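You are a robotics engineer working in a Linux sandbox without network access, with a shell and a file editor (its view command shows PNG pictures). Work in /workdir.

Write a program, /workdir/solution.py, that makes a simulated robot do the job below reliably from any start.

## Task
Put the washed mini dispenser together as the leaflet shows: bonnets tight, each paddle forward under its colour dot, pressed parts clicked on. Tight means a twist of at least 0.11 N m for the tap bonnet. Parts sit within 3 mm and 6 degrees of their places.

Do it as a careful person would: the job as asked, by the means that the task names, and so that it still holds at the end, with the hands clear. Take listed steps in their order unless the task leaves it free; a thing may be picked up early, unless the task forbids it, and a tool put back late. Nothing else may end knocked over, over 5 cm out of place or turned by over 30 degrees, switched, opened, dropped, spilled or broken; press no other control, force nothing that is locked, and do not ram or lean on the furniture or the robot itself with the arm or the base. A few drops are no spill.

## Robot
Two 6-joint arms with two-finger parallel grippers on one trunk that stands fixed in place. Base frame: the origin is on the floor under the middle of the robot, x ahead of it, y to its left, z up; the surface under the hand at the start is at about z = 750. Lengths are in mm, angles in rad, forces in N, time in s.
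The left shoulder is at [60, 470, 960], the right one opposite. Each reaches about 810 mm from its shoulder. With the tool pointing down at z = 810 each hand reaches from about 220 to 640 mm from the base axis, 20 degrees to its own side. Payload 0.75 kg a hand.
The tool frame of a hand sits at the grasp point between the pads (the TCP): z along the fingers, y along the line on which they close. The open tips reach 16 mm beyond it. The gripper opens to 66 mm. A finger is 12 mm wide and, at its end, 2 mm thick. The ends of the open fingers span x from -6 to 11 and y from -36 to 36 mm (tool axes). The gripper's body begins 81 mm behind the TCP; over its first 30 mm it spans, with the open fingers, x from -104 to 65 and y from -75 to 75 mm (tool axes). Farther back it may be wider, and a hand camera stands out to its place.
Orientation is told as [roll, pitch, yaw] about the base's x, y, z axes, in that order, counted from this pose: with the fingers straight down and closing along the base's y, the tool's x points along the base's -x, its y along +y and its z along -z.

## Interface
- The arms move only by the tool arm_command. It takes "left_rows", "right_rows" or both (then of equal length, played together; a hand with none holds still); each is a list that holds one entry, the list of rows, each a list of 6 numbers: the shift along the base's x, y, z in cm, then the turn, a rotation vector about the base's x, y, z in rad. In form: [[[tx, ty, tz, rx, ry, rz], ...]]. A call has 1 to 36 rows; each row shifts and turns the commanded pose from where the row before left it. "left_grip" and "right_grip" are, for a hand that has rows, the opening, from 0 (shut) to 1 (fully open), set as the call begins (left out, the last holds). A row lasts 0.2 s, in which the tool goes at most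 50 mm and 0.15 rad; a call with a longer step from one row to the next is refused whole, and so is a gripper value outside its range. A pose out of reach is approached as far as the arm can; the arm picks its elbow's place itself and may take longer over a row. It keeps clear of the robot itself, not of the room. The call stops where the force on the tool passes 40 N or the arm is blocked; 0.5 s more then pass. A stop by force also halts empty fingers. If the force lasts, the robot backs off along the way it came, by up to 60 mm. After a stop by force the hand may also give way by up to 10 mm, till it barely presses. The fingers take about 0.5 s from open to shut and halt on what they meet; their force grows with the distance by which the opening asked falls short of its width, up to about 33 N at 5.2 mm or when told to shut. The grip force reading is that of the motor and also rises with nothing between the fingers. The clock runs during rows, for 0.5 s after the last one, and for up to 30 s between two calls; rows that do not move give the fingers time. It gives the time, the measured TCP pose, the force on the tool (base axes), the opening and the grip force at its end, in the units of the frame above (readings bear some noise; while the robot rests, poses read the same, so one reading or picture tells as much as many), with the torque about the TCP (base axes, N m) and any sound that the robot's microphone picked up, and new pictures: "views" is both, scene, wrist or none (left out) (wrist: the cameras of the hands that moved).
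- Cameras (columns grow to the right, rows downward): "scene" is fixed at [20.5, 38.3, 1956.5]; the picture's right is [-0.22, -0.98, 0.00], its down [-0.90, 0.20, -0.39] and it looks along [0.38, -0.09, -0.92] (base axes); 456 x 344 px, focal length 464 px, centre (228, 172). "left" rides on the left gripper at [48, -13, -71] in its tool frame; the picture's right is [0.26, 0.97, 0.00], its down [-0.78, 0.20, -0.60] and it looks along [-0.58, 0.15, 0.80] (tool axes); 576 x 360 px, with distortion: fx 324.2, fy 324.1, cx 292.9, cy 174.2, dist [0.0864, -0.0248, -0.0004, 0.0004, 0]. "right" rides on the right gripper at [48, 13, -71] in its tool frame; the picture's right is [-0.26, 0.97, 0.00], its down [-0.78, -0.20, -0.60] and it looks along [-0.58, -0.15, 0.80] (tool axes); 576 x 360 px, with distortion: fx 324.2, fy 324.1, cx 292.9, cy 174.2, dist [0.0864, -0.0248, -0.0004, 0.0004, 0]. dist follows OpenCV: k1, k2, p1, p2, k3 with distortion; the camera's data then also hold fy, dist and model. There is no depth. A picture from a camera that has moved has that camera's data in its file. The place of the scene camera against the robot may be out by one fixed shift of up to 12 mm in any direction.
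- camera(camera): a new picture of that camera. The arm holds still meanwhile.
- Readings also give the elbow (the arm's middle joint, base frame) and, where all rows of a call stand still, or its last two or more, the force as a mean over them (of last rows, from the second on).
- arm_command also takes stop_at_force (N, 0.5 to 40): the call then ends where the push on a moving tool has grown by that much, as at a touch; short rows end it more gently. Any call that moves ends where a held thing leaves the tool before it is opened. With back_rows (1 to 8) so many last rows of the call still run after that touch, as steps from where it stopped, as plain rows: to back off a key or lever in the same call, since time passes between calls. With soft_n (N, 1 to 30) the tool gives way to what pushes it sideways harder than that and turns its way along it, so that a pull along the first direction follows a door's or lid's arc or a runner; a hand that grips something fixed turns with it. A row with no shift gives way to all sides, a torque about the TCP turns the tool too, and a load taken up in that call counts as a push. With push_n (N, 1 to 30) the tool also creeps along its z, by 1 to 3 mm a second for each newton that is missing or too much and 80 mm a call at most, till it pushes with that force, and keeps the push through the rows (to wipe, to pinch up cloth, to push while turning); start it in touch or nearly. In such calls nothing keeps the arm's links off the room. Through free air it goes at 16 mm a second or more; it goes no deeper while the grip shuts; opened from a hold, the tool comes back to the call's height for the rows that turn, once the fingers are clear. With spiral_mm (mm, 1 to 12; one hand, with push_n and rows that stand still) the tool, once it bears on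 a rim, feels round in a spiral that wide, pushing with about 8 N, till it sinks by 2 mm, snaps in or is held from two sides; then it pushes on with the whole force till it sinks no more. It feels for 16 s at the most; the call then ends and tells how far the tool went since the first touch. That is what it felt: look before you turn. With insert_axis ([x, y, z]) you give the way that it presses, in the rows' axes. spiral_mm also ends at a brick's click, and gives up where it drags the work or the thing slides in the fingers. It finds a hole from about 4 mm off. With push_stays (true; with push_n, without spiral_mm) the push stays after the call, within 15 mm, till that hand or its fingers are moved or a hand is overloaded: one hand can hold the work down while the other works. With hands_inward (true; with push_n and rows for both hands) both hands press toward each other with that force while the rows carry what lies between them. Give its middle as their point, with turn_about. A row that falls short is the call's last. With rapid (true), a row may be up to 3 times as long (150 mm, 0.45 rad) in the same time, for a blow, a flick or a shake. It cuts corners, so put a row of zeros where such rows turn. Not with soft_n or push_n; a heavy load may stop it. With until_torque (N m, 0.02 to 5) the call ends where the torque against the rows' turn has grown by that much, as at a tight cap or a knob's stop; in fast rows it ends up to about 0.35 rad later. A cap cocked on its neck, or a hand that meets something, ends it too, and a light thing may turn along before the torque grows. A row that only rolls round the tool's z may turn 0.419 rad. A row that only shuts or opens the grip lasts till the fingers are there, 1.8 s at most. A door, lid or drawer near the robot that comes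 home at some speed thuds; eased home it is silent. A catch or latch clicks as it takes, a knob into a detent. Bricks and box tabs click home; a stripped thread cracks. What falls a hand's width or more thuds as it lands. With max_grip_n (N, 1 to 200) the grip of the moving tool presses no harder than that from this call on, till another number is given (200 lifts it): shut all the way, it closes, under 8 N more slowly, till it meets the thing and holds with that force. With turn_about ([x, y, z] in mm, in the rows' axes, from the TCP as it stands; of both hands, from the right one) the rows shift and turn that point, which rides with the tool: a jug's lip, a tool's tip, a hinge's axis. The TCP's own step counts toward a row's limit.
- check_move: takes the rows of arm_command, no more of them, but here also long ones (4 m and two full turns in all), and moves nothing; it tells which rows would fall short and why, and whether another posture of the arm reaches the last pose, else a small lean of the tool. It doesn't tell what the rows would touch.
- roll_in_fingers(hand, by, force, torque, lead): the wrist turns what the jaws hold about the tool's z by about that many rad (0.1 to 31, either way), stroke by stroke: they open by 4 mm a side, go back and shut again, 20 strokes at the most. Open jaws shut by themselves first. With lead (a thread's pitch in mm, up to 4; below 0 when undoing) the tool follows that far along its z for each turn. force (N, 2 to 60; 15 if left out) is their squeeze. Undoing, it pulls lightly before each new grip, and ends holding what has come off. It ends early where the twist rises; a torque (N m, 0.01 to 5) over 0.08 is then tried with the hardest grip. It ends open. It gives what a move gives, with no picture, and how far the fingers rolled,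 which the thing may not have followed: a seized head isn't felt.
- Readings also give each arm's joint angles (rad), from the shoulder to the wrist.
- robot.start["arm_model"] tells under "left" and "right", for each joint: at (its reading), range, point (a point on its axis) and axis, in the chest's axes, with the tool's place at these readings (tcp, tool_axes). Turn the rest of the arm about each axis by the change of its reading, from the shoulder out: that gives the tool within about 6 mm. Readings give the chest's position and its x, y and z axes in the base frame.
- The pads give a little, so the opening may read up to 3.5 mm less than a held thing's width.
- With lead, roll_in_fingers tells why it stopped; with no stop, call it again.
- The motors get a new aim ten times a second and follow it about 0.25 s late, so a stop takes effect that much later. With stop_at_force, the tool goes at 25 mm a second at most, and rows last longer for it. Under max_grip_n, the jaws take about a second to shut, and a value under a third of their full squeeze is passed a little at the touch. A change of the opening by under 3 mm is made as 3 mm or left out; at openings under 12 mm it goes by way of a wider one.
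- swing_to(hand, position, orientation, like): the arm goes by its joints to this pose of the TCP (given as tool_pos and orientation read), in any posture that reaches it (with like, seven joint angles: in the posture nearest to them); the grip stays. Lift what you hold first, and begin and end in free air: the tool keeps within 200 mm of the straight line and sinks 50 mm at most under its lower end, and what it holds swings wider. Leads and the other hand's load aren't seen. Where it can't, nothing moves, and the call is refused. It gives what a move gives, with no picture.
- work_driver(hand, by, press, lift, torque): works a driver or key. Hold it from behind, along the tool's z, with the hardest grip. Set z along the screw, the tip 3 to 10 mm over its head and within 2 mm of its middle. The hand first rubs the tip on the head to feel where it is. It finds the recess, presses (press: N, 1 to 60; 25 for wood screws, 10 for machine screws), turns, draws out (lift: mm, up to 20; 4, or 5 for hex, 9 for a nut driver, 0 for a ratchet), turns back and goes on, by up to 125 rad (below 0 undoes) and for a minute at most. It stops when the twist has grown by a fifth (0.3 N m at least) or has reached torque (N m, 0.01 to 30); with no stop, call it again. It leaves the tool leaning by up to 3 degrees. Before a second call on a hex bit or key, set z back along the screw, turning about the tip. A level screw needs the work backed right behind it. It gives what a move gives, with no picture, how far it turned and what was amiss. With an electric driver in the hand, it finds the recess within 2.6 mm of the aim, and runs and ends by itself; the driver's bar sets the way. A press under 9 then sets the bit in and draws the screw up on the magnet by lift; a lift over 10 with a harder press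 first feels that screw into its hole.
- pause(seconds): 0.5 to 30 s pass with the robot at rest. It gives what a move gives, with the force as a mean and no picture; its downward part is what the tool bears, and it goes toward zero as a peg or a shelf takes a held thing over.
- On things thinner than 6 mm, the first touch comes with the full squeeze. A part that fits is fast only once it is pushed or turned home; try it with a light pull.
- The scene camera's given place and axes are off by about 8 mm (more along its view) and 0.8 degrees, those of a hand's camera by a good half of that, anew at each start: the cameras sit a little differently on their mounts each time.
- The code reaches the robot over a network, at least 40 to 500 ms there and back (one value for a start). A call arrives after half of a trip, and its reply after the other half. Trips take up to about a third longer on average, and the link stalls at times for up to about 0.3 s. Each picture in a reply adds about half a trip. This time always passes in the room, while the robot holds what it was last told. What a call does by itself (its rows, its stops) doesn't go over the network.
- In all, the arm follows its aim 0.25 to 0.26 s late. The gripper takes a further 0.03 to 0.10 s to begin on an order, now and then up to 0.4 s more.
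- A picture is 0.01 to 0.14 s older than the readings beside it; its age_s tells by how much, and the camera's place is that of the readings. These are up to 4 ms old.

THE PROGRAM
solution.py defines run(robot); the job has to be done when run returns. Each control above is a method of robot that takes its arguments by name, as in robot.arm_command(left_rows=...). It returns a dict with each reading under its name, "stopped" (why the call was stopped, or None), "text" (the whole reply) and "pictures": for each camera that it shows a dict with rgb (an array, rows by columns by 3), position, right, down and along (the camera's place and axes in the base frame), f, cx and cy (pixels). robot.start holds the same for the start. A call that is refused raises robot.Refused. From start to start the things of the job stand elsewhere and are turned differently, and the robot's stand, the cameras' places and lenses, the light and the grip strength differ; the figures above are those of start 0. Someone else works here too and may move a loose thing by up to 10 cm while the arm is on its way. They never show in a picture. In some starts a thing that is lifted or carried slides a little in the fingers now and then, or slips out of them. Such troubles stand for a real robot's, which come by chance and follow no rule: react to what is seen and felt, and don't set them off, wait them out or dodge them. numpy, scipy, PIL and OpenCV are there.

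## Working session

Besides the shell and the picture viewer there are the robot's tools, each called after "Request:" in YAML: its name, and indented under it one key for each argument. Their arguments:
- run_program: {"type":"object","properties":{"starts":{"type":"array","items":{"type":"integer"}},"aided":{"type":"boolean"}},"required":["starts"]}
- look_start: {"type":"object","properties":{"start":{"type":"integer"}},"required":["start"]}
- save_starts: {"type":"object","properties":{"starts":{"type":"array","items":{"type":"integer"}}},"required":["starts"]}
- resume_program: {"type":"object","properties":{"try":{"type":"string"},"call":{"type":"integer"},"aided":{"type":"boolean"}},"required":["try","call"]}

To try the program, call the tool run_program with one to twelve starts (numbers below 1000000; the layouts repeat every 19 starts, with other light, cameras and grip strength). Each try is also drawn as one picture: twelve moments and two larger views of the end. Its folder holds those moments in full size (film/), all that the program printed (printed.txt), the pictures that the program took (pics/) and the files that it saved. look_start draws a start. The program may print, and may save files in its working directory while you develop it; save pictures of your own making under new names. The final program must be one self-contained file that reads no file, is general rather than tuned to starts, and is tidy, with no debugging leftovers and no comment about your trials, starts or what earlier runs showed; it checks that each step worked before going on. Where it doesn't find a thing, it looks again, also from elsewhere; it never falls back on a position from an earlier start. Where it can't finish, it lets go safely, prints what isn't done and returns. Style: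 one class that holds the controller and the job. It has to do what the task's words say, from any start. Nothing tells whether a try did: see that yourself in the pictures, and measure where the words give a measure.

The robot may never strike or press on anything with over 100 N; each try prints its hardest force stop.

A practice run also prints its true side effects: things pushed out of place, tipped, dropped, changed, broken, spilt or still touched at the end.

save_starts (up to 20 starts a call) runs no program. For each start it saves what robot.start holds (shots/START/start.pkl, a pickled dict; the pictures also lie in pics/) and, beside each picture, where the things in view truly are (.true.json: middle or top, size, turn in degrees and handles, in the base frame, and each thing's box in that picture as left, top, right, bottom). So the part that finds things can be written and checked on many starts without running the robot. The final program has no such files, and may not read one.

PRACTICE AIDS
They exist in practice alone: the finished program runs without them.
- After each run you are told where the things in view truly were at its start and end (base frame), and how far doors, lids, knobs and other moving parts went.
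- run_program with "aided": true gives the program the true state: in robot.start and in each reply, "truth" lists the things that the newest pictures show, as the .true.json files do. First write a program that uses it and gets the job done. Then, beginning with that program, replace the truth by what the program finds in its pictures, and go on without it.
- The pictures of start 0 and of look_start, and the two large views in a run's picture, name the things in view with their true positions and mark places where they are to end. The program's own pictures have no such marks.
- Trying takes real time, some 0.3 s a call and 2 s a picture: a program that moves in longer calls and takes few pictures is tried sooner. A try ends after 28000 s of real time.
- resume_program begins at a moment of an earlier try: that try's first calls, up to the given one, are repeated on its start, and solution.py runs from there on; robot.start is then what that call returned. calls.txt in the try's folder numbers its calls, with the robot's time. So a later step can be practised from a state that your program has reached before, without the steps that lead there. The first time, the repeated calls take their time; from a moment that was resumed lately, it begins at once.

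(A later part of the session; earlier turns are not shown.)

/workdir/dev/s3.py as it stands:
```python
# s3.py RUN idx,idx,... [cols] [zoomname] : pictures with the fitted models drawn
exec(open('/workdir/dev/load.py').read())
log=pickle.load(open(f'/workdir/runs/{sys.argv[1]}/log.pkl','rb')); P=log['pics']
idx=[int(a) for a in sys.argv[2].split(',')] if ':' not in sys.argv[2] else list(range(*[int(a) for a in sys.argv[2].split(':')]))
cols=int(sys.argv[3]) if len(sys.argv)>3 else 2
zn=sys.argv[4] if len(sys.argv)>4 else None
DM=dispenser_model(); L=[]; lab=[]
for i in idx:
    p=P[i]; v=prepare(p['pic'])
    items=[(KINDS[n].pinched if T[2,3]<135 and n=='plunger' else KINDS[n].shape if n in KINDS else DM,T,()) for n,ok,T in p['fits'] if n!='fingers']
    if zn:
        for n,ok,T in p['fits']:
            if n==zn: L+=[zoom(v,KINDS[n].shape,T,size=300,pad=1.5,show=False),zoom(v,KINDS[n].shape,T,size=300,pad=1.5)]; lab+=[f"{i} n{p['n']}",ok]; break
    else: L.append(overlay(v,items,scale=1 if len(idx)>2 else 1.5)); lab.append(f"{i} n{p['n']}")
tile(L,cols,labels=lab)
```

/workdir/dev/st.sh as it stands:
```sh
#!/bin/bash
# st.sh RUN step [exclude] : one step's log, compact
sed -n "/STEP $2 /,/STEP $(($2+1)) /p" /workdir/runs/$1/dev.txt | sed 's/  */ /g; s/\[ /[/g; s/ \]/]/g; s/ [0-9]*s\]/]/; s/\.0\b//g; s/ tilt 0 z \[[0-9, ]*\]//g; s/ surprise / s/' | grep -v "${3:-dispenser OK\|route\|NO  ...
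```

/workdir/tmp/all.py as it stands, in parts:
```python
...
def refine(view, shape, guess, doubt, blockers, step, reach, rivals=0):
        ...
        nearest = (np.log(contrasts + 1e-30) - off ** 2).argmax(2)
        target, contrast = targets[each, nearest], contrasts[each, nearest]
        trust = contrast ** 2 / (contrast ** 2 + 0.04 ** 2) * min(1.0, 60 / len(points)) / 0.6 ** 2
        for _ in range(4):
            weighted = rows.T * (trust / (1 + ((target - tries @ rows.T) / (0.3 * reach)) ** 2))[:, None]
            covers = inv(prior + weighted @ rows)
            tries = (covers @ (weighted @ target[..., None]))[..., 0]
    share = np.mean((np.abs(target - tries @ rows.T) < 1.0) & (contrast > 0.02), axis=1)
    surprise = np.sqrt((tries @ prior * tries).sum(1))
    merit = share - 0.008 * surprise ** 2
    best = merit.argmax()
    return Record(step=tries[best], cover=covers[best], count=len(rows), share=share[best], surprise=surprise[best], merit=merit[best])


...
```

View /workdir/tmp/a.png

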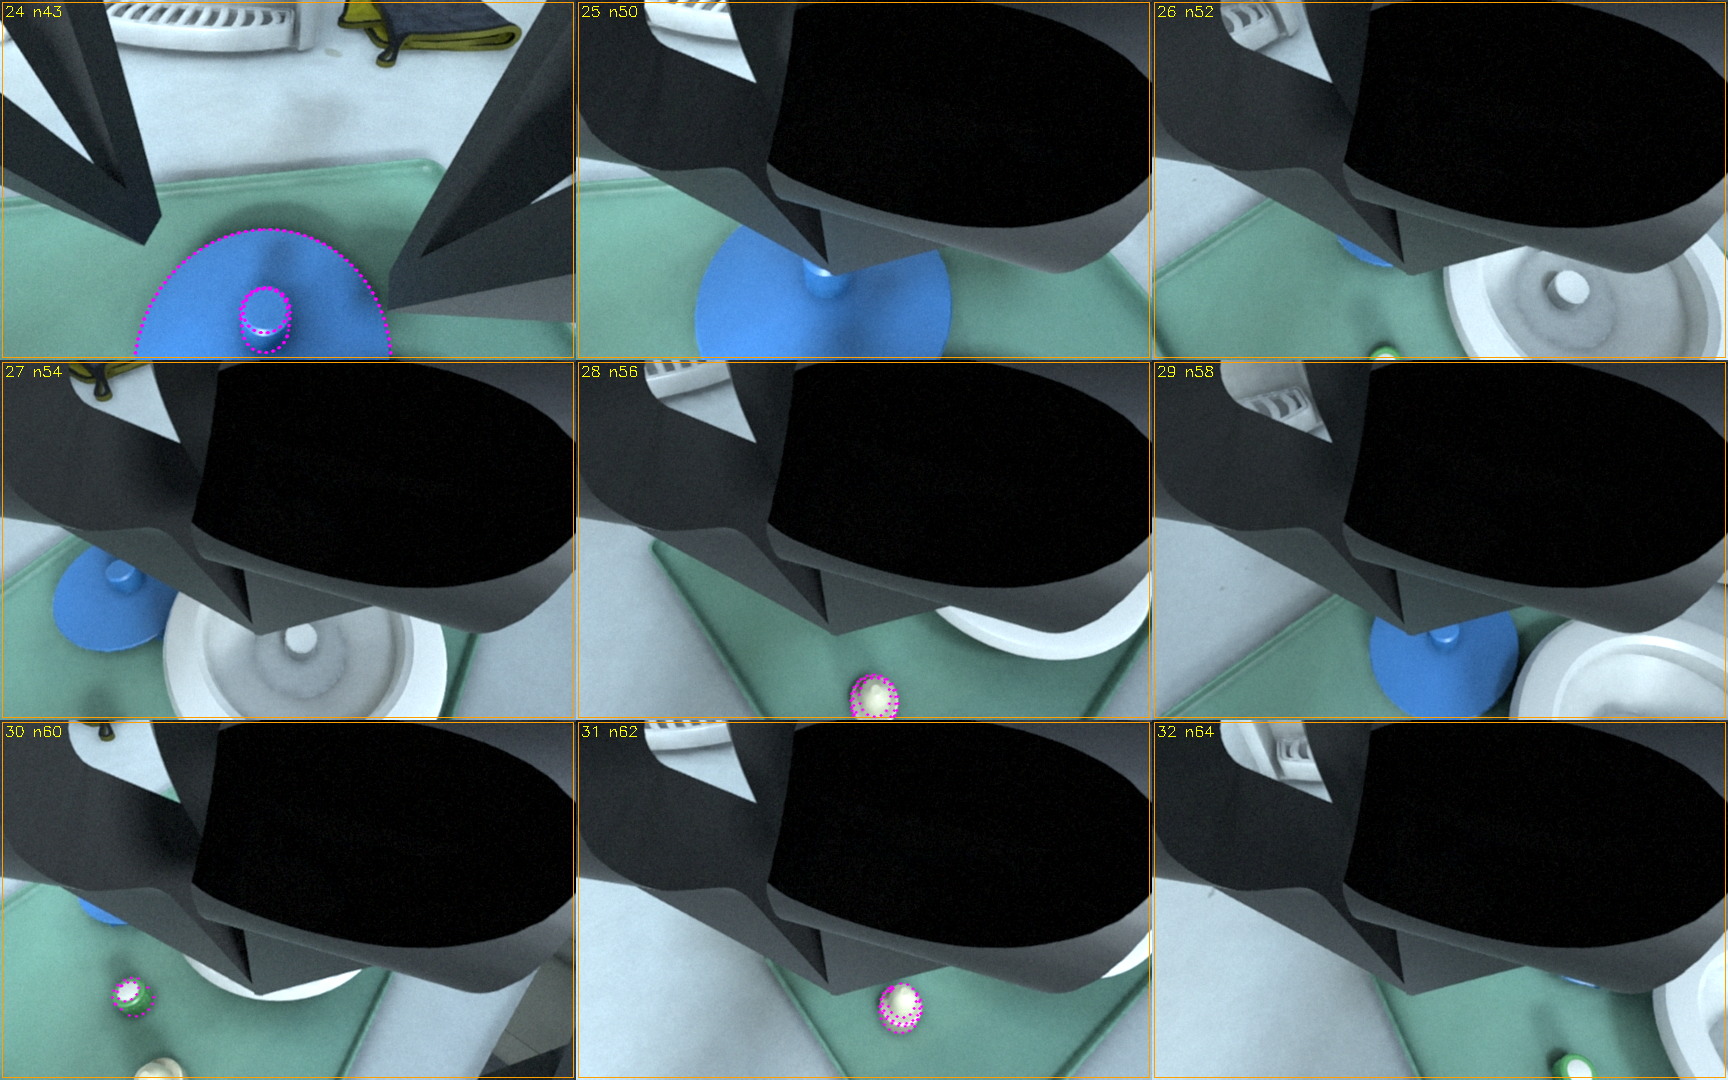

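```bash
cd /workdir && dev/st.sh 036_start137 8 | cut -c1-200 | head -90
```

```text
[312] STEP 8 spring
[312] plan right spring lean 8 here 2.3 there 3.5 q [0.74 0.61 1.04 0.03 1.34 -0.02]
[312] plan left spring None
[312] take right spring 5.3 lean 8 here 2.3 there 3.5 q [0.74 0.61 1.04 0.03 1.34 -0.02]
[314] pic 80 right spring OK share 0.89 n 54 s1.1 step [-0.6 -0.44 -0.11 -0.18 0.02 -0.]
[318] at grasp [0.5 0.27 -1.34 -0.03 -0.19 -0.03]
[319] width 13.1 9.6
[321] pic 81 right spring OK share 0.80 n 54 s1.4 step [-0.21 -1.14 -0.31 0.37 -0.55 -0.46]
[321] pic 81 right spring OK share 0.87 n 53 s0.9 step [-0.25 -1.32 0.2 0.76 -0.54 -0.4]
[321] pic 81 right spring OK share 0.80 n 54 s1.8 step [-0.55 -2.49 2.12 8.57 -3.98 -3.85]
[321] spin merit 3.454923880033373
[323] pic 82 right plunger OK share 0.90 n 58 s0.8 step [0.07 -0.03 -0.14 0.12 -0.04 -0.02]
[323] pic 82 right spring OK share 0.90 n 52 s1.4 step [0.11 0.32 -0.64 -0.16 0.04 0.3]
[323] seen F [-8.9 -9.1 -4.4] w 13.1 q3 0.99 lag [2. 17. -2. -3. 1. 0.] part [0.65 1.57 63.38 -2.16 -2.24 0.15] Tz 0.01 <[464, -96, 987] yaw 176 tilt 5 z [978, 997]> 
[326] pic 83 right plunger OK share 0.85 n 61 s0.6 step [0.04 -0.06 -0.01 0.02 -0.02 -0.02]
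[326] pic 83 right spring OK share 0.94 n 53 s0.9 step [0.04 0.09 -0.16 -0.5 -0.07 0.19]
[326] seen F [-5.6 -5.3 -1.2] w 13.1 q3 1.00 lag [-0. 21. -1. 1. 2. -0.] part [-0.11 0.01 42.54 -1.19 -1.03 -0.03] Tz 0 <[463, -97, 966] yaw 176 tilt 2 z [956, 975]> 
[327] settled F [0.7 -1.6 1.4] w 13.1 q3 1.01 lag [0. 22. 0. 0. 1. -0.] part [-0.11 -0.01 41.39 -1.2 -1.02 -0.04] Tz 0 <[463, -98, 964] yaw 176 tilt 2 z [955, 974]> 
[328] lower 8 0 0 F [-3.2 -3. 1.5] w 13.1 q3 1.00 lag [0. 18. 4. 0. -6. 0.] part [-0.52 -0.4 32.76 -0.34 -0.25 -0.03] Tz 0.01 <[463, -98, 956] yaw 176 tilt 2 z [947, 965]> 
[329] lower 8 0 0 F [-9.7 -8.2 -2.] w 13.1 q3 1.00 lag [0. 19. -0. 2. -2. 0.] part [0.26 -0.33 23.64 0.14 0.34 -0.03] Tz 0.02 <[464, -97, 947] yaw 176 tilt 1 z [938, 956]> 
[330] lower 8 0 0 F [-5.2 -4.2 -0.7] w 13.1 q3 1.00 lag [0. 20. 1. 0. -2. 0.] part [-0.19 -0.74 15.22 0.86 1. -0.04] Tz 0 <[463, -98, 939] yaw 176 tilt 1 z [930, 948]> 
[331] lower 8 0 0 F [-5.9 -5.7 -0.1] w 13.1 q3 1.00 lag [0. 21. -0. 2. -4. 0.] part [0.11 -1.09 7.66 1.3 1.55 -0.03] Tz -0.03 <[464, -98, 931] yaw 176 tilt 2 z [922, 940]> 
[335] pic 84 right spring NO share 0.63 n 46 s1.7 step [-0.33 -0.14 0.38 -1.64 -0.01 -0.11]
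[335] pic 84 right spring OK share 0.77 n 47 s2.3 step [-0.36 -0.2 1.24 -3.34 0.12 -0.08]
[335] pic 84 right spring OK share 0.91 n 47 s2 step [0.05 3.37 -5.86 -6.27 -0.13 -0.49]
[335] misfit spring [-0.74 -1.45 6.52 -5.83 -2.33 0.07] False <[464, -98, 923] yaw 176> <[554, -144, 870] yaw -89>
[335] plan right spring lean 15 here 3.9 there 3.9 q [0.74 0.51 1.22 0.04 1.13 -0.02]
[335] plan left spring lean 45 here 1.3 there 1.4 q [-0.93 0.78 0.94 -0.11 0.66 0.16]
[335] take right spring 7.1 lean 15 here 3.9 there 3.9 q [0.74 0.51 1.22 0.04 1.13 -0.02]
[337] pic 85 right spring OK share 0.75 n 48 s1.4 step [-0.57 -0.83 -0.11 -0.16 0.01 -0.02]
[337] pic 85 right spring OK share 0.81 n 48 s0.6 step [-0.6 -0.68 -0.61 -0.2 -0.03 -0.06]
[337] pic 85 right spring OK share 0.79 n 48 s0.3 step [-0.58 -0.64 -0.74 -0.17 0.01 -0.01]
[340] at grasp [-0.33 0.77 -0.97 0.14 0.37 -0.22]
[341] width 13.1 9
[343] pic 86 right spring OK share 0.92 n 53 s4 step [0.68 -2.64 1.07 0.93 0.42 0.52]
[343] pic 86 right spring OK share 0.85 n 53 s2.9 step [0.5 -3.05 2.71 1.88 -0.17 0.19]
[343] pic 86 right spring OK share 0.87 n 54 s1.5 step [0.64 -3.17 2.53 2.42 -0.24 0.9]
[343] spin merit 3.768323407314762
[345] pic 87 right plunger OK share 0.90 n 63 s0.6 step [0.02 -0.04 0.04 -0.01 -0.05 -0.05]
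[345] pic 87 right spring OK share 0.85 n 55 s1.5 step [0.08 -0.21 0.51 0.46 0.21 0.17]
[345] pic 87 right spring OK share 0.89 n 55 s1.6 step [0.08 -0.43 1.01 1.26 -0.14 0.25]
[345] pic 87 right spring OK share 0.89 n 54 s1 step [0.1 -0.58 1.53 1.76 0.5 -0.12]
[345] seen F [-8.8 -7.1 -2.6] w 13.1 q3 1.01 lag [-3. 20. -9. 2. 8. -2.] part [0.15 0.42 61.32 -1.7 -2.12 -0.16] Tz -0.01 <[466, -96, 981] yaw 176 tilt 2 z [972, 990]> 
[348] pic 88 right plunger OK share 0.81 n 59 s1 step [0.09 -0.01 0.01 0. -0.04 -0.03]
[348] pic 88 right spring OK share 0.82 n 55 s0.8 step [0.04 -0.11 0.21 -0.08 0.01 0.07]
[348] pic 88 right spring OK share 0.89 n 54 s0.9 step [0.04 -0.24 0.53 0.57 -0.3 0.03]
[348] pic 88 right spring OK share 0.93 n 55 s1.2 step [-0.36 -0.27 2. -0.1 -1.56 -1.38]
[348] seen F [-5.1 -4.7 -0.2] w 13.1 q3 1.01 lag [0. 20. -0. 0. -6. 0.] part [-0.17 0.02 41.55 -0.62 -0.3 -0.02] Tz 0 <[466, -96, 961] yaw 176 tilt 4 z [952, 971]> 
[348] settled F [-5.1 -4.7 -0.2] w 13.1 q3 1.01 lag [0. 20. -0. 0. -6. 0.] part [-0.17 0.02 41.55 -0.62 -0.3 -0.02] Tz 0 <[466, -96, 961] yaw 176 tilt 4 z [952, 971]> 
[349] lower 8 0 0 F [-4.6 -4.5 0.7] w 13.1 q3 1.01 lag [0. 24. 0. 0. 0. 0.] part [-0.23 -0.06 35.02 -0.12 0.17 -0.03] Tz 0.01 <[463, -98, 955] yaw 172 tilt 27 z [943, 968]> 
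[350] lower 8 0 0 F [-4.9 -3.9 3.2] w 13.1 q3 1.01 lag [0. 27. 5. 0. -1. 0.] part [0.37 0.47 31.75 0.09 0.37 -0.03] Tz 0 <[464, -98, 953] yaw 172 tilt 29 z [941, 966]> 
[351] lower 8 0 0 F [-5.3 -2.7 5.3] w 13.1 q3 1.01 lag [0. 34. 0. 0. 0. 0.] part [0.35 0.44 30.67 0.17 0.45 -0.03] Tz 0.05 <[464, -97, 953] yaw 172 tilt 30 z [940, 966]> 
[352] lower 8 2.5 0 F [-3.6 -2.9 7.5] w 13.1 q3 1.01 lag [0. 37. 5. -1. 2. -0.] part [0.65 1. 28.64 0.29 0.49 -0.03] Tz -0.02 <[464, -96, 952] yaw 171 tilt 31 z [939, 965]> 
[353] lower 8 2.5 0 F [-6.7 -5.7 5.7] w 13.1 q3 1.00 lag [-0. 37. 8. -0. 2. -0.] part [0.61 0.96 27.41 0.5 0.69 -0.03] Tz 0.01 <[464, -96, 952] yaw 171 tilt 31 z [939, 965]> 
[354] lower 8 5 0 F [-2.5 -2.9 7.9] w 13.1 q3 1.00 lag [-0. 37. 5. 1. 5. -0.] part [0.26 0.33 21.35 1.01 1.23 -0.04] Tz -0.03 <[465, -96, 949] yaw 174 tilt 23 z [937, 961]> 
[355] lower 8 5 0 F [0.2 1.2 4.9] w 13.1 q3 1.00 lag [0. 26. 5. 2. -0. -0.] part [-0.08 -0.59 9.33 1.9 2.2 -0.04] Tz 0.01 <[465, -96, 938] yaw 175 tilt 13 z [927, 949]> 
[359] pic 89 right spring NO share 0.68 n 47 s0.8 step [-0.36 0.35 0.1 -0.4 -0.38 -0.38]
[359] pic 89 right spring OK share 0.75 n 48 s2.8 step [-0.23 1.09 -1.76 -3.92 -0.09 -0.22]
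[359] pic 89 right spring OK share 0.85 n 47 s1.9 step [-0.26 2.89 -4.8 -6.17 -0.39 -0.58]
[359] misfit spring [-1.25 -1.57 5.44 -5.86 -2. 0.07] False <[463, -98, 923] yaw 176> <[554, -144, 870] yaw -89>
[359] plan right spring lean 15 here 3.9 there 3.9 q [0.73 0.51 1.22 0.04 1.13 -0.03]
[359] plan left spring lean 45 here 1.3 there 1.4 q [-0.93 0.78 0.93 -0.11 0.66 0.16]
[359] take right spring 7.1 lean 15 here 3.9 there 3.9 q [0.73 0.51 1.22 0.04 1.13 -0.03]
[361] pic 90 right spring OK share 0.78 n 49 s1.8 step [0.13 -0.81 -0.83 -0.26 -0.13 -0.18]
[361] pic 90 right spring OK share 0.78 n 50 s0.7 step [0.15 -0.67 -1.3 -0.23 -0.07 -0.11]
[361] pic 90 right spring OK share 0.78 n 50 s0.4 step [0.16 -0.65 -1.33 -0.21 -0.05 -0.08]
[364] at grasp [-0.74 0.41 0.62 -0.08 0.32 0.06]
[365] width 13.1 9.3
[367] pic 91 right spring OK share 0.89 n 54 s2.7 step [0.38 -2.11 0.11 -0.4 0.11 0.14]
[367] pic 91 right spring OK share 0.92 n 52 s1.8 step [0.3 -2.21 1.03 -0.57 -0.02 -0.19]
[367] pic 91 right spring OK share 0.87 n 54 s1.2 step [0.4 -2.2 0.73 -0.5 0.6 0.05]
[367] spin merit 3.509925072190499
[369] pic 92 right plunger NO share 0.55 n 62 s2.5 step [0.12 -0.14 -0.35 -0.04 -0.08 -0.12]
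[369] pic 92 right spring OK share 0.96 n 53 s0.9 step [0.05 -0.04 0.29 0.02 0.06 0.01]
[369] seen F [-10. -8.6 -2.8] w 13.1 q3 0.97 lag [-3. 21. -8. 2. 7. -3.] part [0.08 0.56 62.27 -2.28 -2.11 0.04] Tz -0.04 <[466, -96, 982] yaw 176 tilt 3 z [973, 992]> 
[372] pic 93 right plunger OK share 0.56 n 59 s2.5 step [0.17 -0.14 0.09 0.01 -0.13 -0.1]
[372] pic 93 right spring OK share 0.87 n 53 s0.5 step [-0.01 -0.09 0.17 0.1 -0.09 -0.04]
[372] pic 93 right spring OK share 0.93 n 55 s1.1 step [-0.07 -0.21 0.58 0.44 -0.45 -0.53]
[372] pic 93 right spring OK share 0.95 n 55 s0.7 step [-0.12 -0.31 0.92 0.79 -0.45 -1.32]
[372] seen F [-4.2 -3.8 -0.1] w 13.1 q3 0.96 lag [-0. 21. -2. 2. 3. -0.] part [0.59 -0.61 41.84 -0.28 -0.22 0.08] Tz 0.01 <[466, -96, 962] yaw 176 tilt 5 z [952, 972]> 
[376] settled F [4.9 5. 3.9] w 13.1 q3 0.96 lag [-0. 9. 0. 0. 1. -0.] part [-0.3 0.28 39.36 0.17 -0.12 0.09] Tz 0.03 <[465, -96, 959] yaw 176 tilt 8 z [949, 970]> 
[377] lower 8 0 0 F [1.5 2.2 4.1] w 13.1 q3 0.96 lag [0. 27. 2. 0. 0. 0.] part [-0.03 0.55 35.12 0.47 0.16 0.09] Tz -0.02 <[463, -97, 956] yaw 173 tilt 27 z [943, 968]> 
[378] lower 8 0 0 F [-9.5 -6.9 -0.3] w 13.1 q3 0.96 lag [0. 26. -2. 0. 4. 0.] part [0.21 0.78 29.12 0.81 0.47 0.08] Tz 0.01 <[462, -98, 952] yaw 166 tilt 47 z [939, 965]> 
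[379] lower 8 0 0 F [-1.7 -1.1 3.9] w 13.1 q3 0.96 lag [0. 29. 2. 0. 2. 0.] part [0.79 1.31 26.01 0.93 0.59 0.08] Tz -0.01 <[462, -98, 950] yaw 161 tilt 57 z [936, 963]> 
[380] lower 8 0 0 F [0.5 1.5 6.9] w 13.1 q3 0.96 lag [0. 32. 0. 0. 7. 0.] part [0.72 1.27 23.83 1.1 0.74 0.08] Tz 0.02 <[462, -99, 949] yaw 157 tilt 61 z [936, 962]> 
[381] lower 8 0 0 F [-5.6 -5.8 0.1] w 13.1 q3 0.96 lag [0. 26. 0. 4. 5. 0.] part [0.79 0.16 18.29 1.46 1.37 0.08] Tz 0.01 <[462, -100, 944] yaw 150 tilt 70 z [931, 956]> 
[382] lower 8 0 0 F [-5.8 -4.7 1.5] w 13.1 q3 0.95 lag [0. 24. 1. 0. 0. 0.] part [0.7 0.09 12.06 1.93 1.79 0.08] Tz -0.02 <[462, -99, 938] yaw 150 tilt 70 z [925, 950]> 
[383] lower 8 0 0 F [0.2 -0.6 3.6] w 13.1 q3 0.96 lag [0. 27. -3. 0. 5. 0.] part [0.96 0.33 10.11 1.93 1.79 0.07] Tz 0.01 <[463, -99, 936] yaw 150 tilt 70 z [924, 949]> 
[384] lower 8 2.5 0 F [-4.7 -3.8 2.1] w 13.1 q3 0.96 lag [0. 28. 3. 1. 6. -0.] part [1.03 0.09 8.47 2.02 1.95 0.07] Tz -0.03 <[462, -100, 934] yaw 150 tilt 71 z [922, 946]> 
[388] pic 94 right spring OK share 0.72 n 47 s2.1 step [-0.14 0.44 -0.32 0.05 -1.54 -1.39]
```

```bash
cd /workdir && dev/st.sh 036_start137 9 | cut -c1-200 | head -40;  dev/st.sh 036_start137 10 "dispenser OK\|route\|NO None\|spot \|pic " | cut -c1-200 | head -60
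```

```text
[388] STEP 9 spring
[388] plan right spring lean 0 here 4 there 3.9 q [0.59 0.49 1.24 0.03 1.4 0.1]
[388] plan left spring None
[388] take right spring 7.9 lean 0 here 4 there 3.9 q [0.59 0.49 1.24 0.03 1.4 0.1]
[390] pic 95 right spring OK share 0.73 n 51 s2.1 step [0.71 -1.12 -0.96 0.21 -0.22 -0.15]
[390] pic 95 right spring OK share 0.73 n 51 s1.9 step [2.15 -2.75 -1.72 0.34 0.65 0.48]
[390] pic 95 right spring OK share 0.67 n 51 s1.2 step [2.17 -2.71 -1.81 0.34 0.64 0.48]
[390] pic 95 right bonnet OK share 0.99 n 177 s3.2 step [-0.69 0.8 0.79 0.16 0.07 -0.08]
[394] at grasp [0.54 0.15 0.69 -0.03 0.22 -0.28]
[395] width 13.1 9
[397] pic 96 right spring OK share 0.86 n 49 s2 step [0.01 -1.18 0.93 -0.7 -0.06 -0.13]
[397] pic 96 right spring OK share 0.91 n 47 s1.4 step [0.07 -1.09 1.17 -2.46 -0.06 -0.12]
[397] pic 96 right spring OK share 0.90 n 49 s0.7 step [-0.09 -1.67 2.65 0.04 0. -1.05]
[397] spin merit 3.856647504981
[399] pic 97 right spike OK share 0.81 n 106 s0.6 step [-0.11 0.14 0.11 -0.07 0.01 0.02]
[399] pic 97 right plunger OK share 0.79 n 53 s0.9 step [-0.17 -0.02 0.23 -0.1 -0.03 -0.06]
[399] pic 97 right spring OK share 0.67 n 43 s0.5 step [-0.03 -0.05 0.26 -0.15 -0.06 -0.07]
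[399] pic 97 right spring OK share 0.84 n 49 s1.1 step [-0.05 0. -0. 0.2 0.11 0.]
[399] pic 97 right spring OK share 0.90 n 49 s1 step [-0.08 -0.03 0.11 0.33 0.19 -0.06]
[399] pic 97 right spring OK share 0.90 n 48 s0.7 step [-0.08 0.05 -0.12 0.04 0.13 0.85]
[399] seen F [-8.7 -7. -3.2] w 13.1 q3 1.15 lag [4. 19. -5. 4. 1. 1.] part [0.09 -0.46 63.48 -2.55 -1.64 0.06] Tz -0.01 <[463, -195, 989] yaw -78 tilt 5 z [979, 998]> 
[402] pic 98 right spike OK share 0.86 n 85 s1.2 step [0.24 0.1 -0.19 0.03 0.09 0.02]
[402] pic 98 right grille OK share 0.83 n 342 s0.2 step [0.05 0.01 0.01 0.01 0. 0.03]
[402] pic 98 right spring OK share 0.71 n 38 s0.6 step [-0. -0.08 0.02 -0.03 0.01 -0.]
[402] pic 98 right spring OK share 0.82 n 49 s0.6 step [-0.02 -0.08 0.11 0.26 0.17 -0.23]
[402] pic 98 right spring OK share 0.88 n 48 s0.7 step [-0.1 -0.2 0.34 0.68 -0.2 -0.29]
[402] pic 98 right spring OK share 0.83 n 52 s1 step [-0.46 -0.45 1.16 1.7 -0.92 -1.07]
[402] seen F [0.9 -1. 3.1] w 13.1 q3 1.17 lag [0. 20. 0. 4. -2. 0.] part [0.47 -1.12 42.3 -1.12 -0.24 0.02] Tz 0.02 <[464, -195, 968] yaw -78 tilt 4 z [958, 977]> 
[404] settled F [-1.5 -1.1 -0.8] w 13.1 q3 1.17 lag [0. 8. 0. 0. -3. -0.] part [0.03 -0.4 40.03 -0.88 -0.34 0.] Tz -0.01 <[464, -194, 965] yaw -78 tilt 4 z [956, 975]> 
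[405] lower 8 0 0 F [-0.7 -0.6 3.8] w 13.1 q3 1.17 lag [0. 25. 0. 0. 2. 0.] part [0.38 -0.21 34.21 -0.4 -0.04 -0.] Tz -0.01 <[464, -194, 960] yaw -78 tilt 4 z [950, 969]> 
[406] lower 8 0 0 F [-0.2 -0.5 2.] w 13.1 q3 1.17 lag [0. 25. -2. 0. 2. 0.] part [0.24 -0.32 27.78 0.17 0.32 -0.01] Tz 0 <[464, -194, 953] yaw -78 tilt 4 z [943, 962]> 
[407] lower 8 0 0 F [1.5 0.9 3.1] w 13.1 q3 1.17 lag [0. 24. 0. 0. 1. 0.] part [0.24 -0.34 21.46 0.75 0.68 -0.01] Tz 0.01 <[464, -194, 947] yaw -78 tilt 4 z [937, 956]> 
[408] lower 8 0 0 F [-4.9 -3.3 0.8] w 13.1 q3 1.17 lag [0. 23. 0. 0. 0. 0.] part [-0.04 -0.53 14.67 1.43 1.1 -0.] Tz 0.04 <[464, -194, 940] yaw -78 tilt 5 z [930, 949]> 
[409] lower 8 0 0 F [-1.4 -0.9 1.5] w 13.1 q3 1.17 lag [0. 21. -0. 0. -2. 0.] part [0.36 -0.3 7.81 1.91 1.4 -0.02] Tz 0.05 <[464, -194, 933] yaw -79 tilt 5 z [923, 943]> 
[413] pic 99 right spike OK share 0.83 n 92 s0.7 step [0.02 -0.04 0.27 -0.01 0.07 0.03]
[413] pic 99 right grille OK share 0.88 n 377 s0.2 step [-0.04 -0.01 0.05 -0.01 0. 0.01]
[413] pic 99 right spring OK share 0.73 n 41 s1.4 step [0.3 -1.15 -0.95 -0.7 0.2 0.09]
[413] pic 99 right spring OK share 0.74 n 42 s1.2 step [0.32 -0.84 -1.72 -0.86 0.32 0.15]
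[413] pic 99 right spring OK share 0.80 n 44 s0.8 step [0.11 -0.02 -3.86 -1.34 -0.44 -0.38]
[413] misfit spring [-0.41 0.08 0.15 -0.63 -0.38 -0.04] False <[464, -194, 923] yaw -78> <[554, -144, 870] yaw -89>
[413] STEP 10 bonnet
[413] plan right bonnet lean 15 here 2.2 there 3.9 q [0.73 0.52 1.23 0.04 1.12 -0.03]
[413] plan left bonnet None
[413] take right bonnet 5.3 lean 15 here 2.2 there 3.9 q [0.73 0.52 1.23 0.04 1.12 -0.03]
[418] at grasp [0.28 -0.44 1.02 0.16 0.14 -0.02]
[419] width 32.2 24.7
[421] spin merit 3.924295941692432
[423] seen F [-0.7 0.3 3.3] w 32.2 q3 1.23 lag [3. 23. 2. 1. 4. -2.] part [0.85 -1.28 44.86 -1.96 -1.79 -0.01] Tz 0.01 <[464, -99, 967] yaw 42 tilt 3 z [953, 981]> 
[426] seen F [-2. -0.6 1.] w 32.2 q3 1.22 lag [-1. 20. 0. -0. 2. 0.] part [-0.25 1.34 26.13 -0.34 -0.52 0.02] Tz 0 <[463, -96, 949] yaw 42 tilt 1 z [935, 962]> 
[427] settled F [-2.5 -1.9 1.1] w 32.2 q3 1.22 lag [0. 20. 0. -0. 6. 0.] part [0.54 0.3 23.97 -0.4 -0.11 0.06] Tz -0.03 <[463, -97, 947] yaw 42 tilt 1 z [934, 960]> 
[428] lower 8 0 0 F [-2. -2.1 2.9] w 32.2 q3 1.22 lag [0. 23. 2. 0. 0. 0.] part [0.68 0.39 18.12 0.02 0.27 0.06] Tz 0.02 <[463, -97, 940] yaw 42> 
[429] lower 8 0 0 F [-1.6 -1.5 4.4] w 32.2 q3 1.22 lag [0. 26. 4. 0. 0. 0.] part [1.26 0.88 14.6 0.23 0.46 0.06] Tz 0.03 <[464, -96, 937] yaw 42> 
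[430] lower 8 0 0 F [1.4 1.3 7.7] w 32.2 q3 1.21 lag [0. 27. 8. 0. -0. 0.] part [1.49 1.05 12.65 0.52 0.74 0.05] Tz -0.03 <[464, -96, 935] yaw 42 tilt 1 z [921, 948]> 
[431] lower 8 2.5 0 F [-1.8 -1.8 7.2] w 32.2 q3 1.21 lag [0. 36. 1. -2. 11. 0.] part [1.08 1.23 10.96 0.68 0.73 0.04] Tz -0.05 <[464, -96, 933] yaw 42 tilt 1 z [920, 946]> 
[432] lower 8 5 0 F [0.2 -1.9 9.2] w 32.2 q3 1.21 lag [0. 37. 6. 2. 7. -2.] part [0.91 0.51 8.68 0.88 1.02 -0.06] Tz 0.01 <[464, -97, 932] yaw 42 tilt 1 z [919, 946]> 
[433] lower 8 5 0 F [-0.6 -1.8 9.9] w 32.2 q3 1.21 lag [0. 37. 6. 1. 8. 0.] part [1.05 0.35 8.69 0.84 1.06 -0.05] Tz 0 <[464, -97, 932] yaw 42 tilt 2 z [918, 945]> 
[434] lower 8 2 [2.84 -1.64 0.] F [-8.3 -5.4 5.2] w 32.2 q3 1.21 lag [-7. 30. 4. 0. -1. -2.] part [1.12 0.41 9.28 0.86 1.04 -0.17] Tz 0.03 <[464, -97, 932] yaw 42 tilt 2 z [918, 946]> 
[435] lower 8 2 [-0. -3.27 0.] F [1.4 2.2 8.6] w 32.2 q3 1.21 lag [-5. 30. 4. -1. 15. 0.] part [1.41 0.21 9.87 0.9 0.99 0.12] Tz 0 <[464, -97, 932] yaw 42 tilt 2 z [918, 946]> 
[436] lower 8 2 [-2.84 -1.64 0.] F [-0.3 -0.5 5.2] w 32.2 q3 1.21 lag [0. 31. 0. 1. 16. 0.] part [-0.82 0.18 8.92 1.46 0.97 0.07] Tz 0.01 <[462, -97, 931] yaw 42 tilt 3 z [918, 945]> 
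[437] lower 8 2 [-2.84 1.64 0.] F [-3.3 -5.8 6.9] w 32.2 q3 1.20 lag [7. 30. 7. 1. -2. -0.] part [-0.19 0.45 9.96 1.38 0.97 0.07] Tz -0.01 <[463, -97, 932] yaw 42 tilt 3 z [919, 946]> 
[438] lower 8 2 [0. 3.27 0.] F [-6.7 -7.9 6.] w 32.2 q3 1.20 lag [5. 32. 4. 0. -9. 6.] part [0.31 1.57 9.7 1.19 0.93 0.1] Tz 0 <[463, -96, 932] yaw 42 tilt 3 z [919, 946]> 
[439] lower 8 2 [2.84 1.64 0.] F [-3.8 -4.6 6.4] w 32.2 q3 1.20 lag [0. 31. 4. -2. -6. -2.] part [2.32 1.7 9.56 0.77 0.97 0.04] Tz 0.02 <[465, -95, 932] yaw 42 tilt 3 z [919, 946]> 
[440] lower 8 7.5 0 F [-2.1 -2.6 9.2] w 32 q3 1.20 lag [0. 39. 11. 1. 9. -2.] part [1.55 0.71 7.17 1.17 1.37 -0.07] Tz 0.02 <[463, -97, 931] yaw 43 tilt 7 z [916, 946]> 
[448] plan right bonnet lean 8 here 2.7 there 3.5 q [0.74 0.61 1.05 0.03 1.33 -0.02]
[448] plan left bonnet None
[448] take right bonnet 5.8 lean 8 here 2.7 there 3.5 q [0.74 0.61 1.05 0.03 1.33 -0.02]
[454] at grasp [-0.46 -0.86 0.41 -0.03 0.12 0.12]
[455] width 31.4 23.7
[457] spin merit 3.568644943460612
[459] seen F [-7.8 -6.4 -0.2] w 31.4 q3 1.03 lag [2. 24. 3. -2. 1. -0.] part [-1.16 -0.55 42.68 -0.72 -1.21 0.06] Tz 0 <[462, -98, 965] yaw 26 tilt 2 z [951, 978]> 
[462] seen F [-5. -4.6 5.9] w 31.4 q3 1.05 lag [0. 42. -2. -3. 11. -0.] part [1.66 1.9 37.76 -1.58 -1.36 0.12] Tz 0.01 <[465, -96, 960] yaw 26 tilt 3 z [946, 974]> 
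[467] settled F [-6.7 -6.2 5.2] w 31.4 q3 1.02 lag [-0. 31. 7. -4. 8. -0.] part [1.98 2.8 32.41 -0.79 -0.61 -0.07] Tz 0.01 <[467, -93, 955] yaw 25 tilt 19 z [936, 974]> 
[468] spin merit 2.6420048312831748
[470] set F [-6.3 -4.1 11.6] w 31 q3 1.89 lag [7. 27. 0. -0. -12. 9.] part [-0.34 -3.35 7.8 -0.39 0.13 0.59] Tz -0.03 <[464, -422, 769] yaw -84 tilt 7 z [754, 784]> 
[471] set F [-6.6 -5. 21.9] w 31.4 q3 1.89 lag [11. 36. 2. 8. -12. 3.] part [1.26 -4.74 3.1 -0.49 -0.07 1.03] Tz -0.01 <[465, -423, 767] yaw -83> 
[479] plan right bonnet lean 8 here 2.7 there 3.5 q [0.74 0.61 1.05 0.03 1.33 -0.02]
[479] plan left bonnet None
[479] take right bonnet 5.8 lean 8 here 2.7 there 3.5 q [0.74 0.61 1.05 0.03 1.33 -0.02]
[483] at grasp [0.72 -0.45 -1.39 -0.08 -0.09 0.12]
[484] width 31.4 25.9
[486] spin merit 3.4996178248660232
[488] seen F [0.1 0.4 5.4] w 31.4 q3 1.02 lag [2. 21. 5. 1. 2. -3.] part [0.39 0.39 44.59 -2.02 -1.8 0.02] Tz -0.01 <[463, -98, 967] yaw 26 tilt 3 z [953, 981]> 
[491] seen F [-2.9 -3.1 8.5] w 31.4 q3 1.01 lag [-0. 33. 7. -0. 4. -0.] part [1.27 1.16 35.13 -1.26 -1.16 0.15] Tz 0.01 <[464, -97, 958] yaw 26 tilt 2 z [944, 971]> 
[496] settled F [-3.6 -2.1 6.2] w 31.4 q3 0.98 lag [0. 37. 2. 0. 15. 0.] part [2.65 2.42 33.44 -0.88 -0.81 0.15] Tz 0.01 <[465, -95, 956] yaw 26 tilt 5 z [942, 971]> 
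[497] spin merit 2.670493037178316
[499] set F [-5.7 -0.6 2.9] w 31.4 q3 1.90 lag [4. 11. -0. -3. -8. 5.] part [-2.77 0.02 1.49 -0.19 0.46 0.45] Tz 0.04 <[462, -422, 769] yaw 67 tilt 4 z [755, 783]> 
[500] set F [-5.9 -0.4 12.5] w 31.4 q3 1.89 lag [-3. 27. 2. 4. -10. -3.] part [-0.28 0.89 -0.31 -0.28 -0.08 0.34] Tz 0.05 <[464, -421, 767] yaw 67 tilt 1 z [754, 781]> 
[508] plan right bonnet lean 8 here 2.6 there 3.5 q [0.74 0.61 1.05 0.03 1.33 -0.02]
[508] plan left bonnet None
[508] take right bonnet 5.7 lean 8 here 2.6 there 3.5 q [0.74 0.61 1.05 0.03 1.33 -0.02]
[514] at grasp [0.84 -0.63 0.75 0.09 0.03 0.02]
[515] width 31.4 26.3
[517] spin merit 3.6416255755134417
[519] seen F [-0.3 -0.5 3.4] w 31.4 q3 1.03 lag [0. 20. 9. -2. 3. -3.] part [0.53 1.07 45.28 -1.87 -2.06 -0.12] Tz -0.05 <[463, -97, 968] yaw 176 tilt 3 z [954, 982]> 
[522] seen F [-2.1 -1.7 8.3] w 31.4 q3 1.03 lag [-0. 35. 4. -0. 6. 0.] part [1.08 1.55 35.44 -1.62 -1.18 -0.17] Tz 0.02 <[464, -96, 958] yaw 176 tilt 2 z [944, 972]> 
[527] settled F [-1.6 -1.7 9.1] w 31.4 q3 1.02 lag [0. 36. 2. 0. 19. -0.] part [3.71 2.62 33.52 -1.69 -0.95 0.07] Tz 0.01 <[466, -94, 957] yaw 176 tilt 3 z [943, 971]> 
[528] spin merit 2.599090159621939
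[530] set F [-4.4 -0.1 3.] w 31.4 q3 1.88 lag [-5. 11. -0. 0. -3. 0.] part [-1.92 0.73 1.35 -0.04 0.39 -0.14] Tz -0.01 <[462, -420, 769] yaw 57 tilt 1 z [755, 782]> 
[531] set F [-9.8 -1.1 16.8] w 31.4 q3 1.88 lag [-4. 27. 1. -0. -10. 2.] part [-0.69 0.24 -0.74 0.13 0.16 -0.15] Tz 0.07 <[463, -420, 767] yaw 57> 
[539] plan right bonnet lean 8 here 2.7 there 3.5 q [0.74 0.61 1.05 0.03 1.33 -0.02]
```

```bash
cd /workdir && python3 dev/s3.py 036_start137 84,89,94,99 4 spring; for r in runs/036_* runs/034_*; do grep -h -B3 "misfit spring" $r/dev.txt | grep "spring" | sed 's/  */ /g; s/step.*//; s/surprise/s/; s/pic [0-9]* //; s/\[[0-9]* [0-9]*s\]//; s/right spring //; s/left spring //; s/False.*//' | tr '\n' ' ' | sed 's/\] /]\n/g' | sed "s/^/$(basename $r | cut -c10-) /"; done
```

```text
133  OK share 0.93 n 55 s 1.7   misfit spring [-1.42 -0.08 1.03 0.53 -0.11 0.12]
133   OK share 0.82 n 45 s 1.9   OK share 0.85 n 46 s 2.1   OK share 0.93 n 45 s 2.5   misfit spring [-0.39 0.35 0.5 -1.69 -0.38 0.13]
133  136  OK share 0.89 n 55 s 1.7   OK share 0.87 n 55 s 1.7   OK share 0.84 n 57 s 0.8   misfit spring [-0.47 -1.46 0.76 -0.59 0.5 0.14]
136   NO share 0.71 n 45 s 1.8   OK share 0.87 n 45 s 2.7   OK share 0.95 n 44 s 1.6   misfit spring [-1.34 -1.41 4.76 -4.84 -1.09 0.11]
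136  137  NO share 0.63 n 46 s 1.7   OK share 0.77 n 47 s 2.3   OK share 0.91 n 47 s 2.0   misfit spring [-0.74 -1.45 6.52 -5.83 -2.33 0.07]
137   NO share 0.68 n 47 s 0.8   OK share 0.75 n 48 s 2.8   OK share 0.85 n 47 s 1.9   misfit spring [-1.25 -1.57 5.44 -5.86 -2. 0.07]
137   OK share 0.72 n 47 s 2.1   NO share 0.67 n 39 s 2.9   NO share 0.62 n 48 s 2.3   misfit spring [ 1.68 -0.13 0.47 -0.84 1.88 0.07]
137   OK share 0.73 n 41 s 1.4   OK share 0.74 n 42 s 1.2   OK share 0.80 n 44 s 0.8   misfit spring [-0.41 0.08 0.15 -0.63 -0.38 -0.04]
137  140  OK share 0.85 n 48 s 1.5   OK share 0.84 n 49 s 1.4   OK share 0.88 n 48 s 1.6   misfit spring [ 0.14 -1.44 0.53 -0.47 0.2 -0.04]
140   OK share 0.83 n 42 s 2.1   OK share 0.88 n 41 s 1.8   OK share 0.90 n 40 s 1.4   misfit spring [-0.12 0.42 0.1 -1.8 0.67 -0.11]
140  141  OK share 0.65 n 23 s 3.9   OK share 0.81 n 21 s 2.9   OK share 0.71 n 21 s 1.1   misfit spring [ 1.72 -3.84 -2.51 -0.05 -0.73 0.15]
141   OK share 0.76 n 49 s 0.8   OK share 0.84 n 49 s 1.4   OK share 0.86 n 51 s 1.1   misfit spring [-1.07 -1.59 0.18 -0.04 -0.23 0.15]
141  144  OK share 0.79 n 42 s 2.1   OK share 0.86 n 42 s 2.1   OK share 0.93 n 42 s 1.4   misfit spring [ 0.19 -0.18 -0.23 -1.45 1.56 0.12]
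144   NO share 0.56 n 41 s 1.5   NO share 0.61 n 44 s 1.8   OK share 0.76 n 45 s 1.7   misfit spring [-4.8 -2.99 6.83 -0.33 -2.14 0.03]
144   NO share 0.65 n 46 s 2.0   OK share 0.78 n 46 s 2.5   OK share 0.82 n 45 s 2.3   misfit spring [-2.48 -0.21 5.94 -1.61 -1.68 0.05]
144   OK share 0.79 n 39 s 1.1   OK share 0.90 n 40 s 2.0   OK share 0.90 n 40 s 1.4   misfit spring [-0.09 -0.35 0.55 -0.89 -0. 0.08]
144  147  OK share 0.80 n 49 s 1.2   OK share 0.90 n 49 s 1.8   OK share 0.90 n 49 s 1.1   misfit spring [-1.26 -1.11 2.3 -0.08 0.57 0.16]
147   OK share 0.83 n 47 s 2.4   OK share 0.90 n 48 s 2.7   OK share 0.96 n 46 s 1.5   misfit spring [ 0.02 -1.42 0.16 -1.78 -1.22 0.05]
147  151  OK share 0.87 n 55 s 1.7   OK share 0.91 n 56 s 1.5   OK share 0.88 n 56 s 0.6   misfit spring [-0.93 -0.6 0.58 0.92 0.03 -0. ]
151   OK share 0.72 n 47 s 0.9   OK share 0.72 n 47 s 0.8   OK share 0.81 n 47 s 0.9   misfit spring [-0.73 -1.1 -0.2 -0.02 -0.23 -0.07]
151  108  OK share 0.77 n 56 s 1.8   OK share 0.82 n 55 s 2.1   OK share 0.82 n 56 s 1.1   misfit spring [-0.43 0.55 1.29 -0.38 0.67 -0.02]
108   NO share 0.68 n 47 s 2.1   OK share 0.94 n 48 s 3.4   OK share 0.92 n 48 s 1.7   misfit spring [-0.61 -0.88 3.5 -4.05 -0.83 0.16]
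108   misfit spring [ 0.24 0.8 -0.66 -0.75 0.86 -0.03]
108 True <[427.0, -84.0, 923.0]
108 yaw 53.0 tilt 0 z [914.0, 932.0]> <[505.0, -150.0, 870.0]
108 yaw -101.0 tilt 0 z [750.0, 989.0]>  misfit spring [-0.61 -0.9 3.5 -4.05 -0.82 0.16]
108 True <[407.0, -180.0, 923.0]
108 yaw -86.0 tilt 0 z [914.0, 932.0]> <[505.0, -150.0, 870.0]
108 yaw -101.0 tilt 0 z [750.0, 989.0]> 112  OK share 0.74 n 53 s 1.6   OK share 0.76 n 58 s 1.2   NO share 0.70 n 60 s 0.8   misfit spring [-1.05 -1.66 -0.57 0.06 0.09 -0.05]
112   NO share 0.60 n 47 s 1.7   NO share 0.62 n 45 s 2.0   OK share 0.85 n 46 s 2.5   misfit spring [-1.61 0.5 6.5 -7.58 -3.86 -0.15]
112   OK share 0.74 n 46 s 1.4   OK share 0.86 n 43 s 2.2   OK share 0.80 n 30 s 1.4   misfit spring [ 0.02 -0.33 -1.81 -1.89 2.39 0.02]
112   misfit spring [-0.71 -1.49 -1.22 -0.14 0.2 -0.05]
112 True <[372.0, 49.0, 923.0]
112 yaw -153.0 tilt 0 z [914.0, 932.0]> <[463.0, 1.0, 870.0]
112 yaw -90.0 tilt 0 z [750.0, 989.0]>  misfit spring [ 0.04 -0.34 -1.82 -1.88 2.4 0.02]
112 True <[372.0, 49.0, 923.0]
112 yaw -153.0 tilt 0 z [914.0, 932.0]> <[463.0, 1.0, 870.0]
112 yaw -90.0 tilt 0 z [750.0, 989.0]> 114  OK share 0.88 n 50 s 2.4   OK share 0.94 n 50 s 2.1   OK share 0.90 n 51 s 1.7   misfit spring [-0.26 0.12 -0.09 -1.82 -0.24 0.15]
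114   OK share 0.80 n 41 s 2.0   OK share 0.95 n 41 s 2.9   OK share 0.98 n 43 s 2.4   misfit spring [-0.93 0.43 3.21 -3.12 0.92 -0.05]
114   misfit spring [ 0.44 0.28 -0.98 -2.09 -0.04 0.16]
114 True <[492.0, -91.0, 870.0]
114 yaw -90.0 tilt 0 z [750.0, 989.0]>  misfit spring [-0.9 0.43 3.13 -3.14 0.88 -0.05]
114 True <[492.0, -91.0, 870.0]
114 yaw -90.0 tilt 0 z [750.0, 989.0]> 115  OK share 0.84 n 49 s 1.3   OK share 0.76 n 49 s 1.1   OK share 0.90 n 49 s 2.2   misfit spring [-0.71 -0.64 0.04 -0.96 0.01 -0.14]
115   OK share 0.86 n 43 s 1.4   OK share 0.88 n 41 s 1.6   OK share 0.88 n 43 s 1.6   misfit spring [-0.79 -0.66 0.32 -1.22 -0.48 -0.14]
115   misfit spring [-0.38 -0.64 -1.56 -0.89 0.12 -0.14]
115 True <[465.0, -118.0, 923.0]
115 yaw 177.0 tilt 0 z [914.0, 932.0]> <[561.0, -155.0, 870.0]
115 yaw -84.0 tilt 0 z [750.0, 989.0]>  misfit spring [-0.79 -0.74 0.34 -1.2 -0.4 -0.14]
115 True <[475.0, -213.0, 923.0]
115 yaw -74.0 tilt 0 z [914.0, 932.0]> <[561.0, -155.0, 870.0]
115 yaw -84.0 tilt 0 z [750.0, 989.0]> 116  OK share 0.81 n 59 s 1.5   OK share 0.80 n 61 s 1.1   OK share 0.83 n 59 s 0.4   misfit spring [ 0.14 -0.94 -0.28 -0.76 0.58 0.1 ]
116   OK share 0.83 n 46 s 1.5   OK share 0.91 n 47 s 1.2   OK share 0.91 n 47 s 0.7   misfit spring [-0.06 -1.75 0.86 -0.91 -1.23 0.02]
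116   misfit spring [ 0.51 -0.74 -0.72 -0.77 0.92 0.09]
116 True <[377.0, 69.0, 923.0]
116 yaw 39.0 tilt 0 z [914.0, 932.0]> <[461.0, 12.0, 870.0]
116 yaw -96.0 tilt 0 z [750.0, 989.0]>  misfit spring [-0.04 -1.75 0.86 -0.91 -1.23 0.02]
116 True <[377.0, 69.0, 923.0]
116 yaw 39.0 tilt 0 z [914.0, 932.0]> <[461.0, 12.0, 870.0]
116 yaw -96.0 tilt 0 z [750.0, 989.0]> 117  OK share 0.79 n 47 s 1.5   OK share 0.79 n 47 s 1.7   OK share 0.90 n 49 s 1.8   misfit spring [-0.21 -1.08 -0.31 -0.52 -0.83 0.09]
117   OK share 0.83 n 42 s 2.0   OK share 0.93 n 42 s 2.3   OK share 0.93 n 42 s 1.3   misfit spring [ 0.05 -0.28 1.84 -2.94 -0.66 -0.02]
117   misfit spring [-0.2 -1.08 -0.32 -0.55 -0.85 0.09]
117 True <[503.0, 16.0, 870.0]
117 yaw -105.0 tilt 0 z [750.0, 989.0]>  misfit spring [ 0.06 -0.31 1.8 -2.97 -0.69 -0.02]
117 True <[503.0, 16.0, 870.0]
117 yaw -105.0 tilt 0 z [750.0, 989.0]> 120  OK share 0.77 n 22 s 2.3   NO share 0.61 n 31 s 1.0   OK share 0.92 n 24 s 1.5   misfit spring [-1.2 -1.23 -0.09 -0.45 -0.56 -0.01]
120   NO share 0.65 n 54 s 1.8   OK share 0.78 n 55 s 2.6   OK share 0.78 n 54 s 1.5   misfit spring [-0.13 -0.92 2.28 -2.92 -0.05 -0.09]
120   misfit spring [-1.16 -1.16 -0.08 -0.44 -0.54 -0.01]
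120 True <[576.0, -53.0, 870.0]
120 yaw -94.0 tilt 0 z [750.0, 989.0]>  misfit spring [-0.11 -0.92 2.29 -2.89 -0.05 -0.09]
120 True <[576.0, -53.0, 870.0]
120 yaw -94.0 tilt 0 z [750.0, 989.0]> 122  OK share 0.86 n 44 s 0.9   OK share 0.93 n 44 s 0.8   OK share 0.87 n 46 s 0.9   misfit spring [-1.44 -0.92 0.41 -0.11 -0.2 -0.08]
122   NO share 0.68 n 47 s 2.1   OK share 0.74 n 47 s 2.1   OK share 0.92 n 48 s 1.6   misfit spring [-2.38 -1.3 4.61 -4.73 -1.51 0.14]
122   misfit spring [-0.6 -0.26 -0.13 -0.35 0.18 -0.08]
122 True <[517.0, 0.0, 870.0]
122 yaw -92.0 tilt 0 z [750.0, 989.0]>  misfit spring [-1.59 -1.36 3.52 -4.84 -1.74 0.14]
122 True <[517.0, 0.0, 870.0]
122 yaw -92.0 tilt 0 z [750.0, 989.0]> 126  OK share 0.91 n 57 s 2.0   OK share 0.89 n 57 s 2.0   OK share 0.92 n 59 s 1.1   misfit spring [-1.73 -0.69 0.92 0.19 -0.31 -0.14]
126   OK share 0.81 n 48 s 1.6   OK share 0.89 n 47 s 1.9   OK share 0.92 n 49 s 1.3   misfit spring [-0.61 -0.33 0.87 -0.96 0.59 -0. ]
126   misfit spring [-0.92 -0.22 -0.47 0.39 0.01 -0.14]
126 True <[532.0, -20.0, 870.0]
126 yaw -87.0 tilt 0 z [750.0, 989.0]>  misfit spring [-0.18 -0.53 0.73 -1.48 0.9 -0. ]
126 True <[532.0, -20.0, 870.0]
126 yaw -87.0 tilt 0 z [750.0, 989.0]> 
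```

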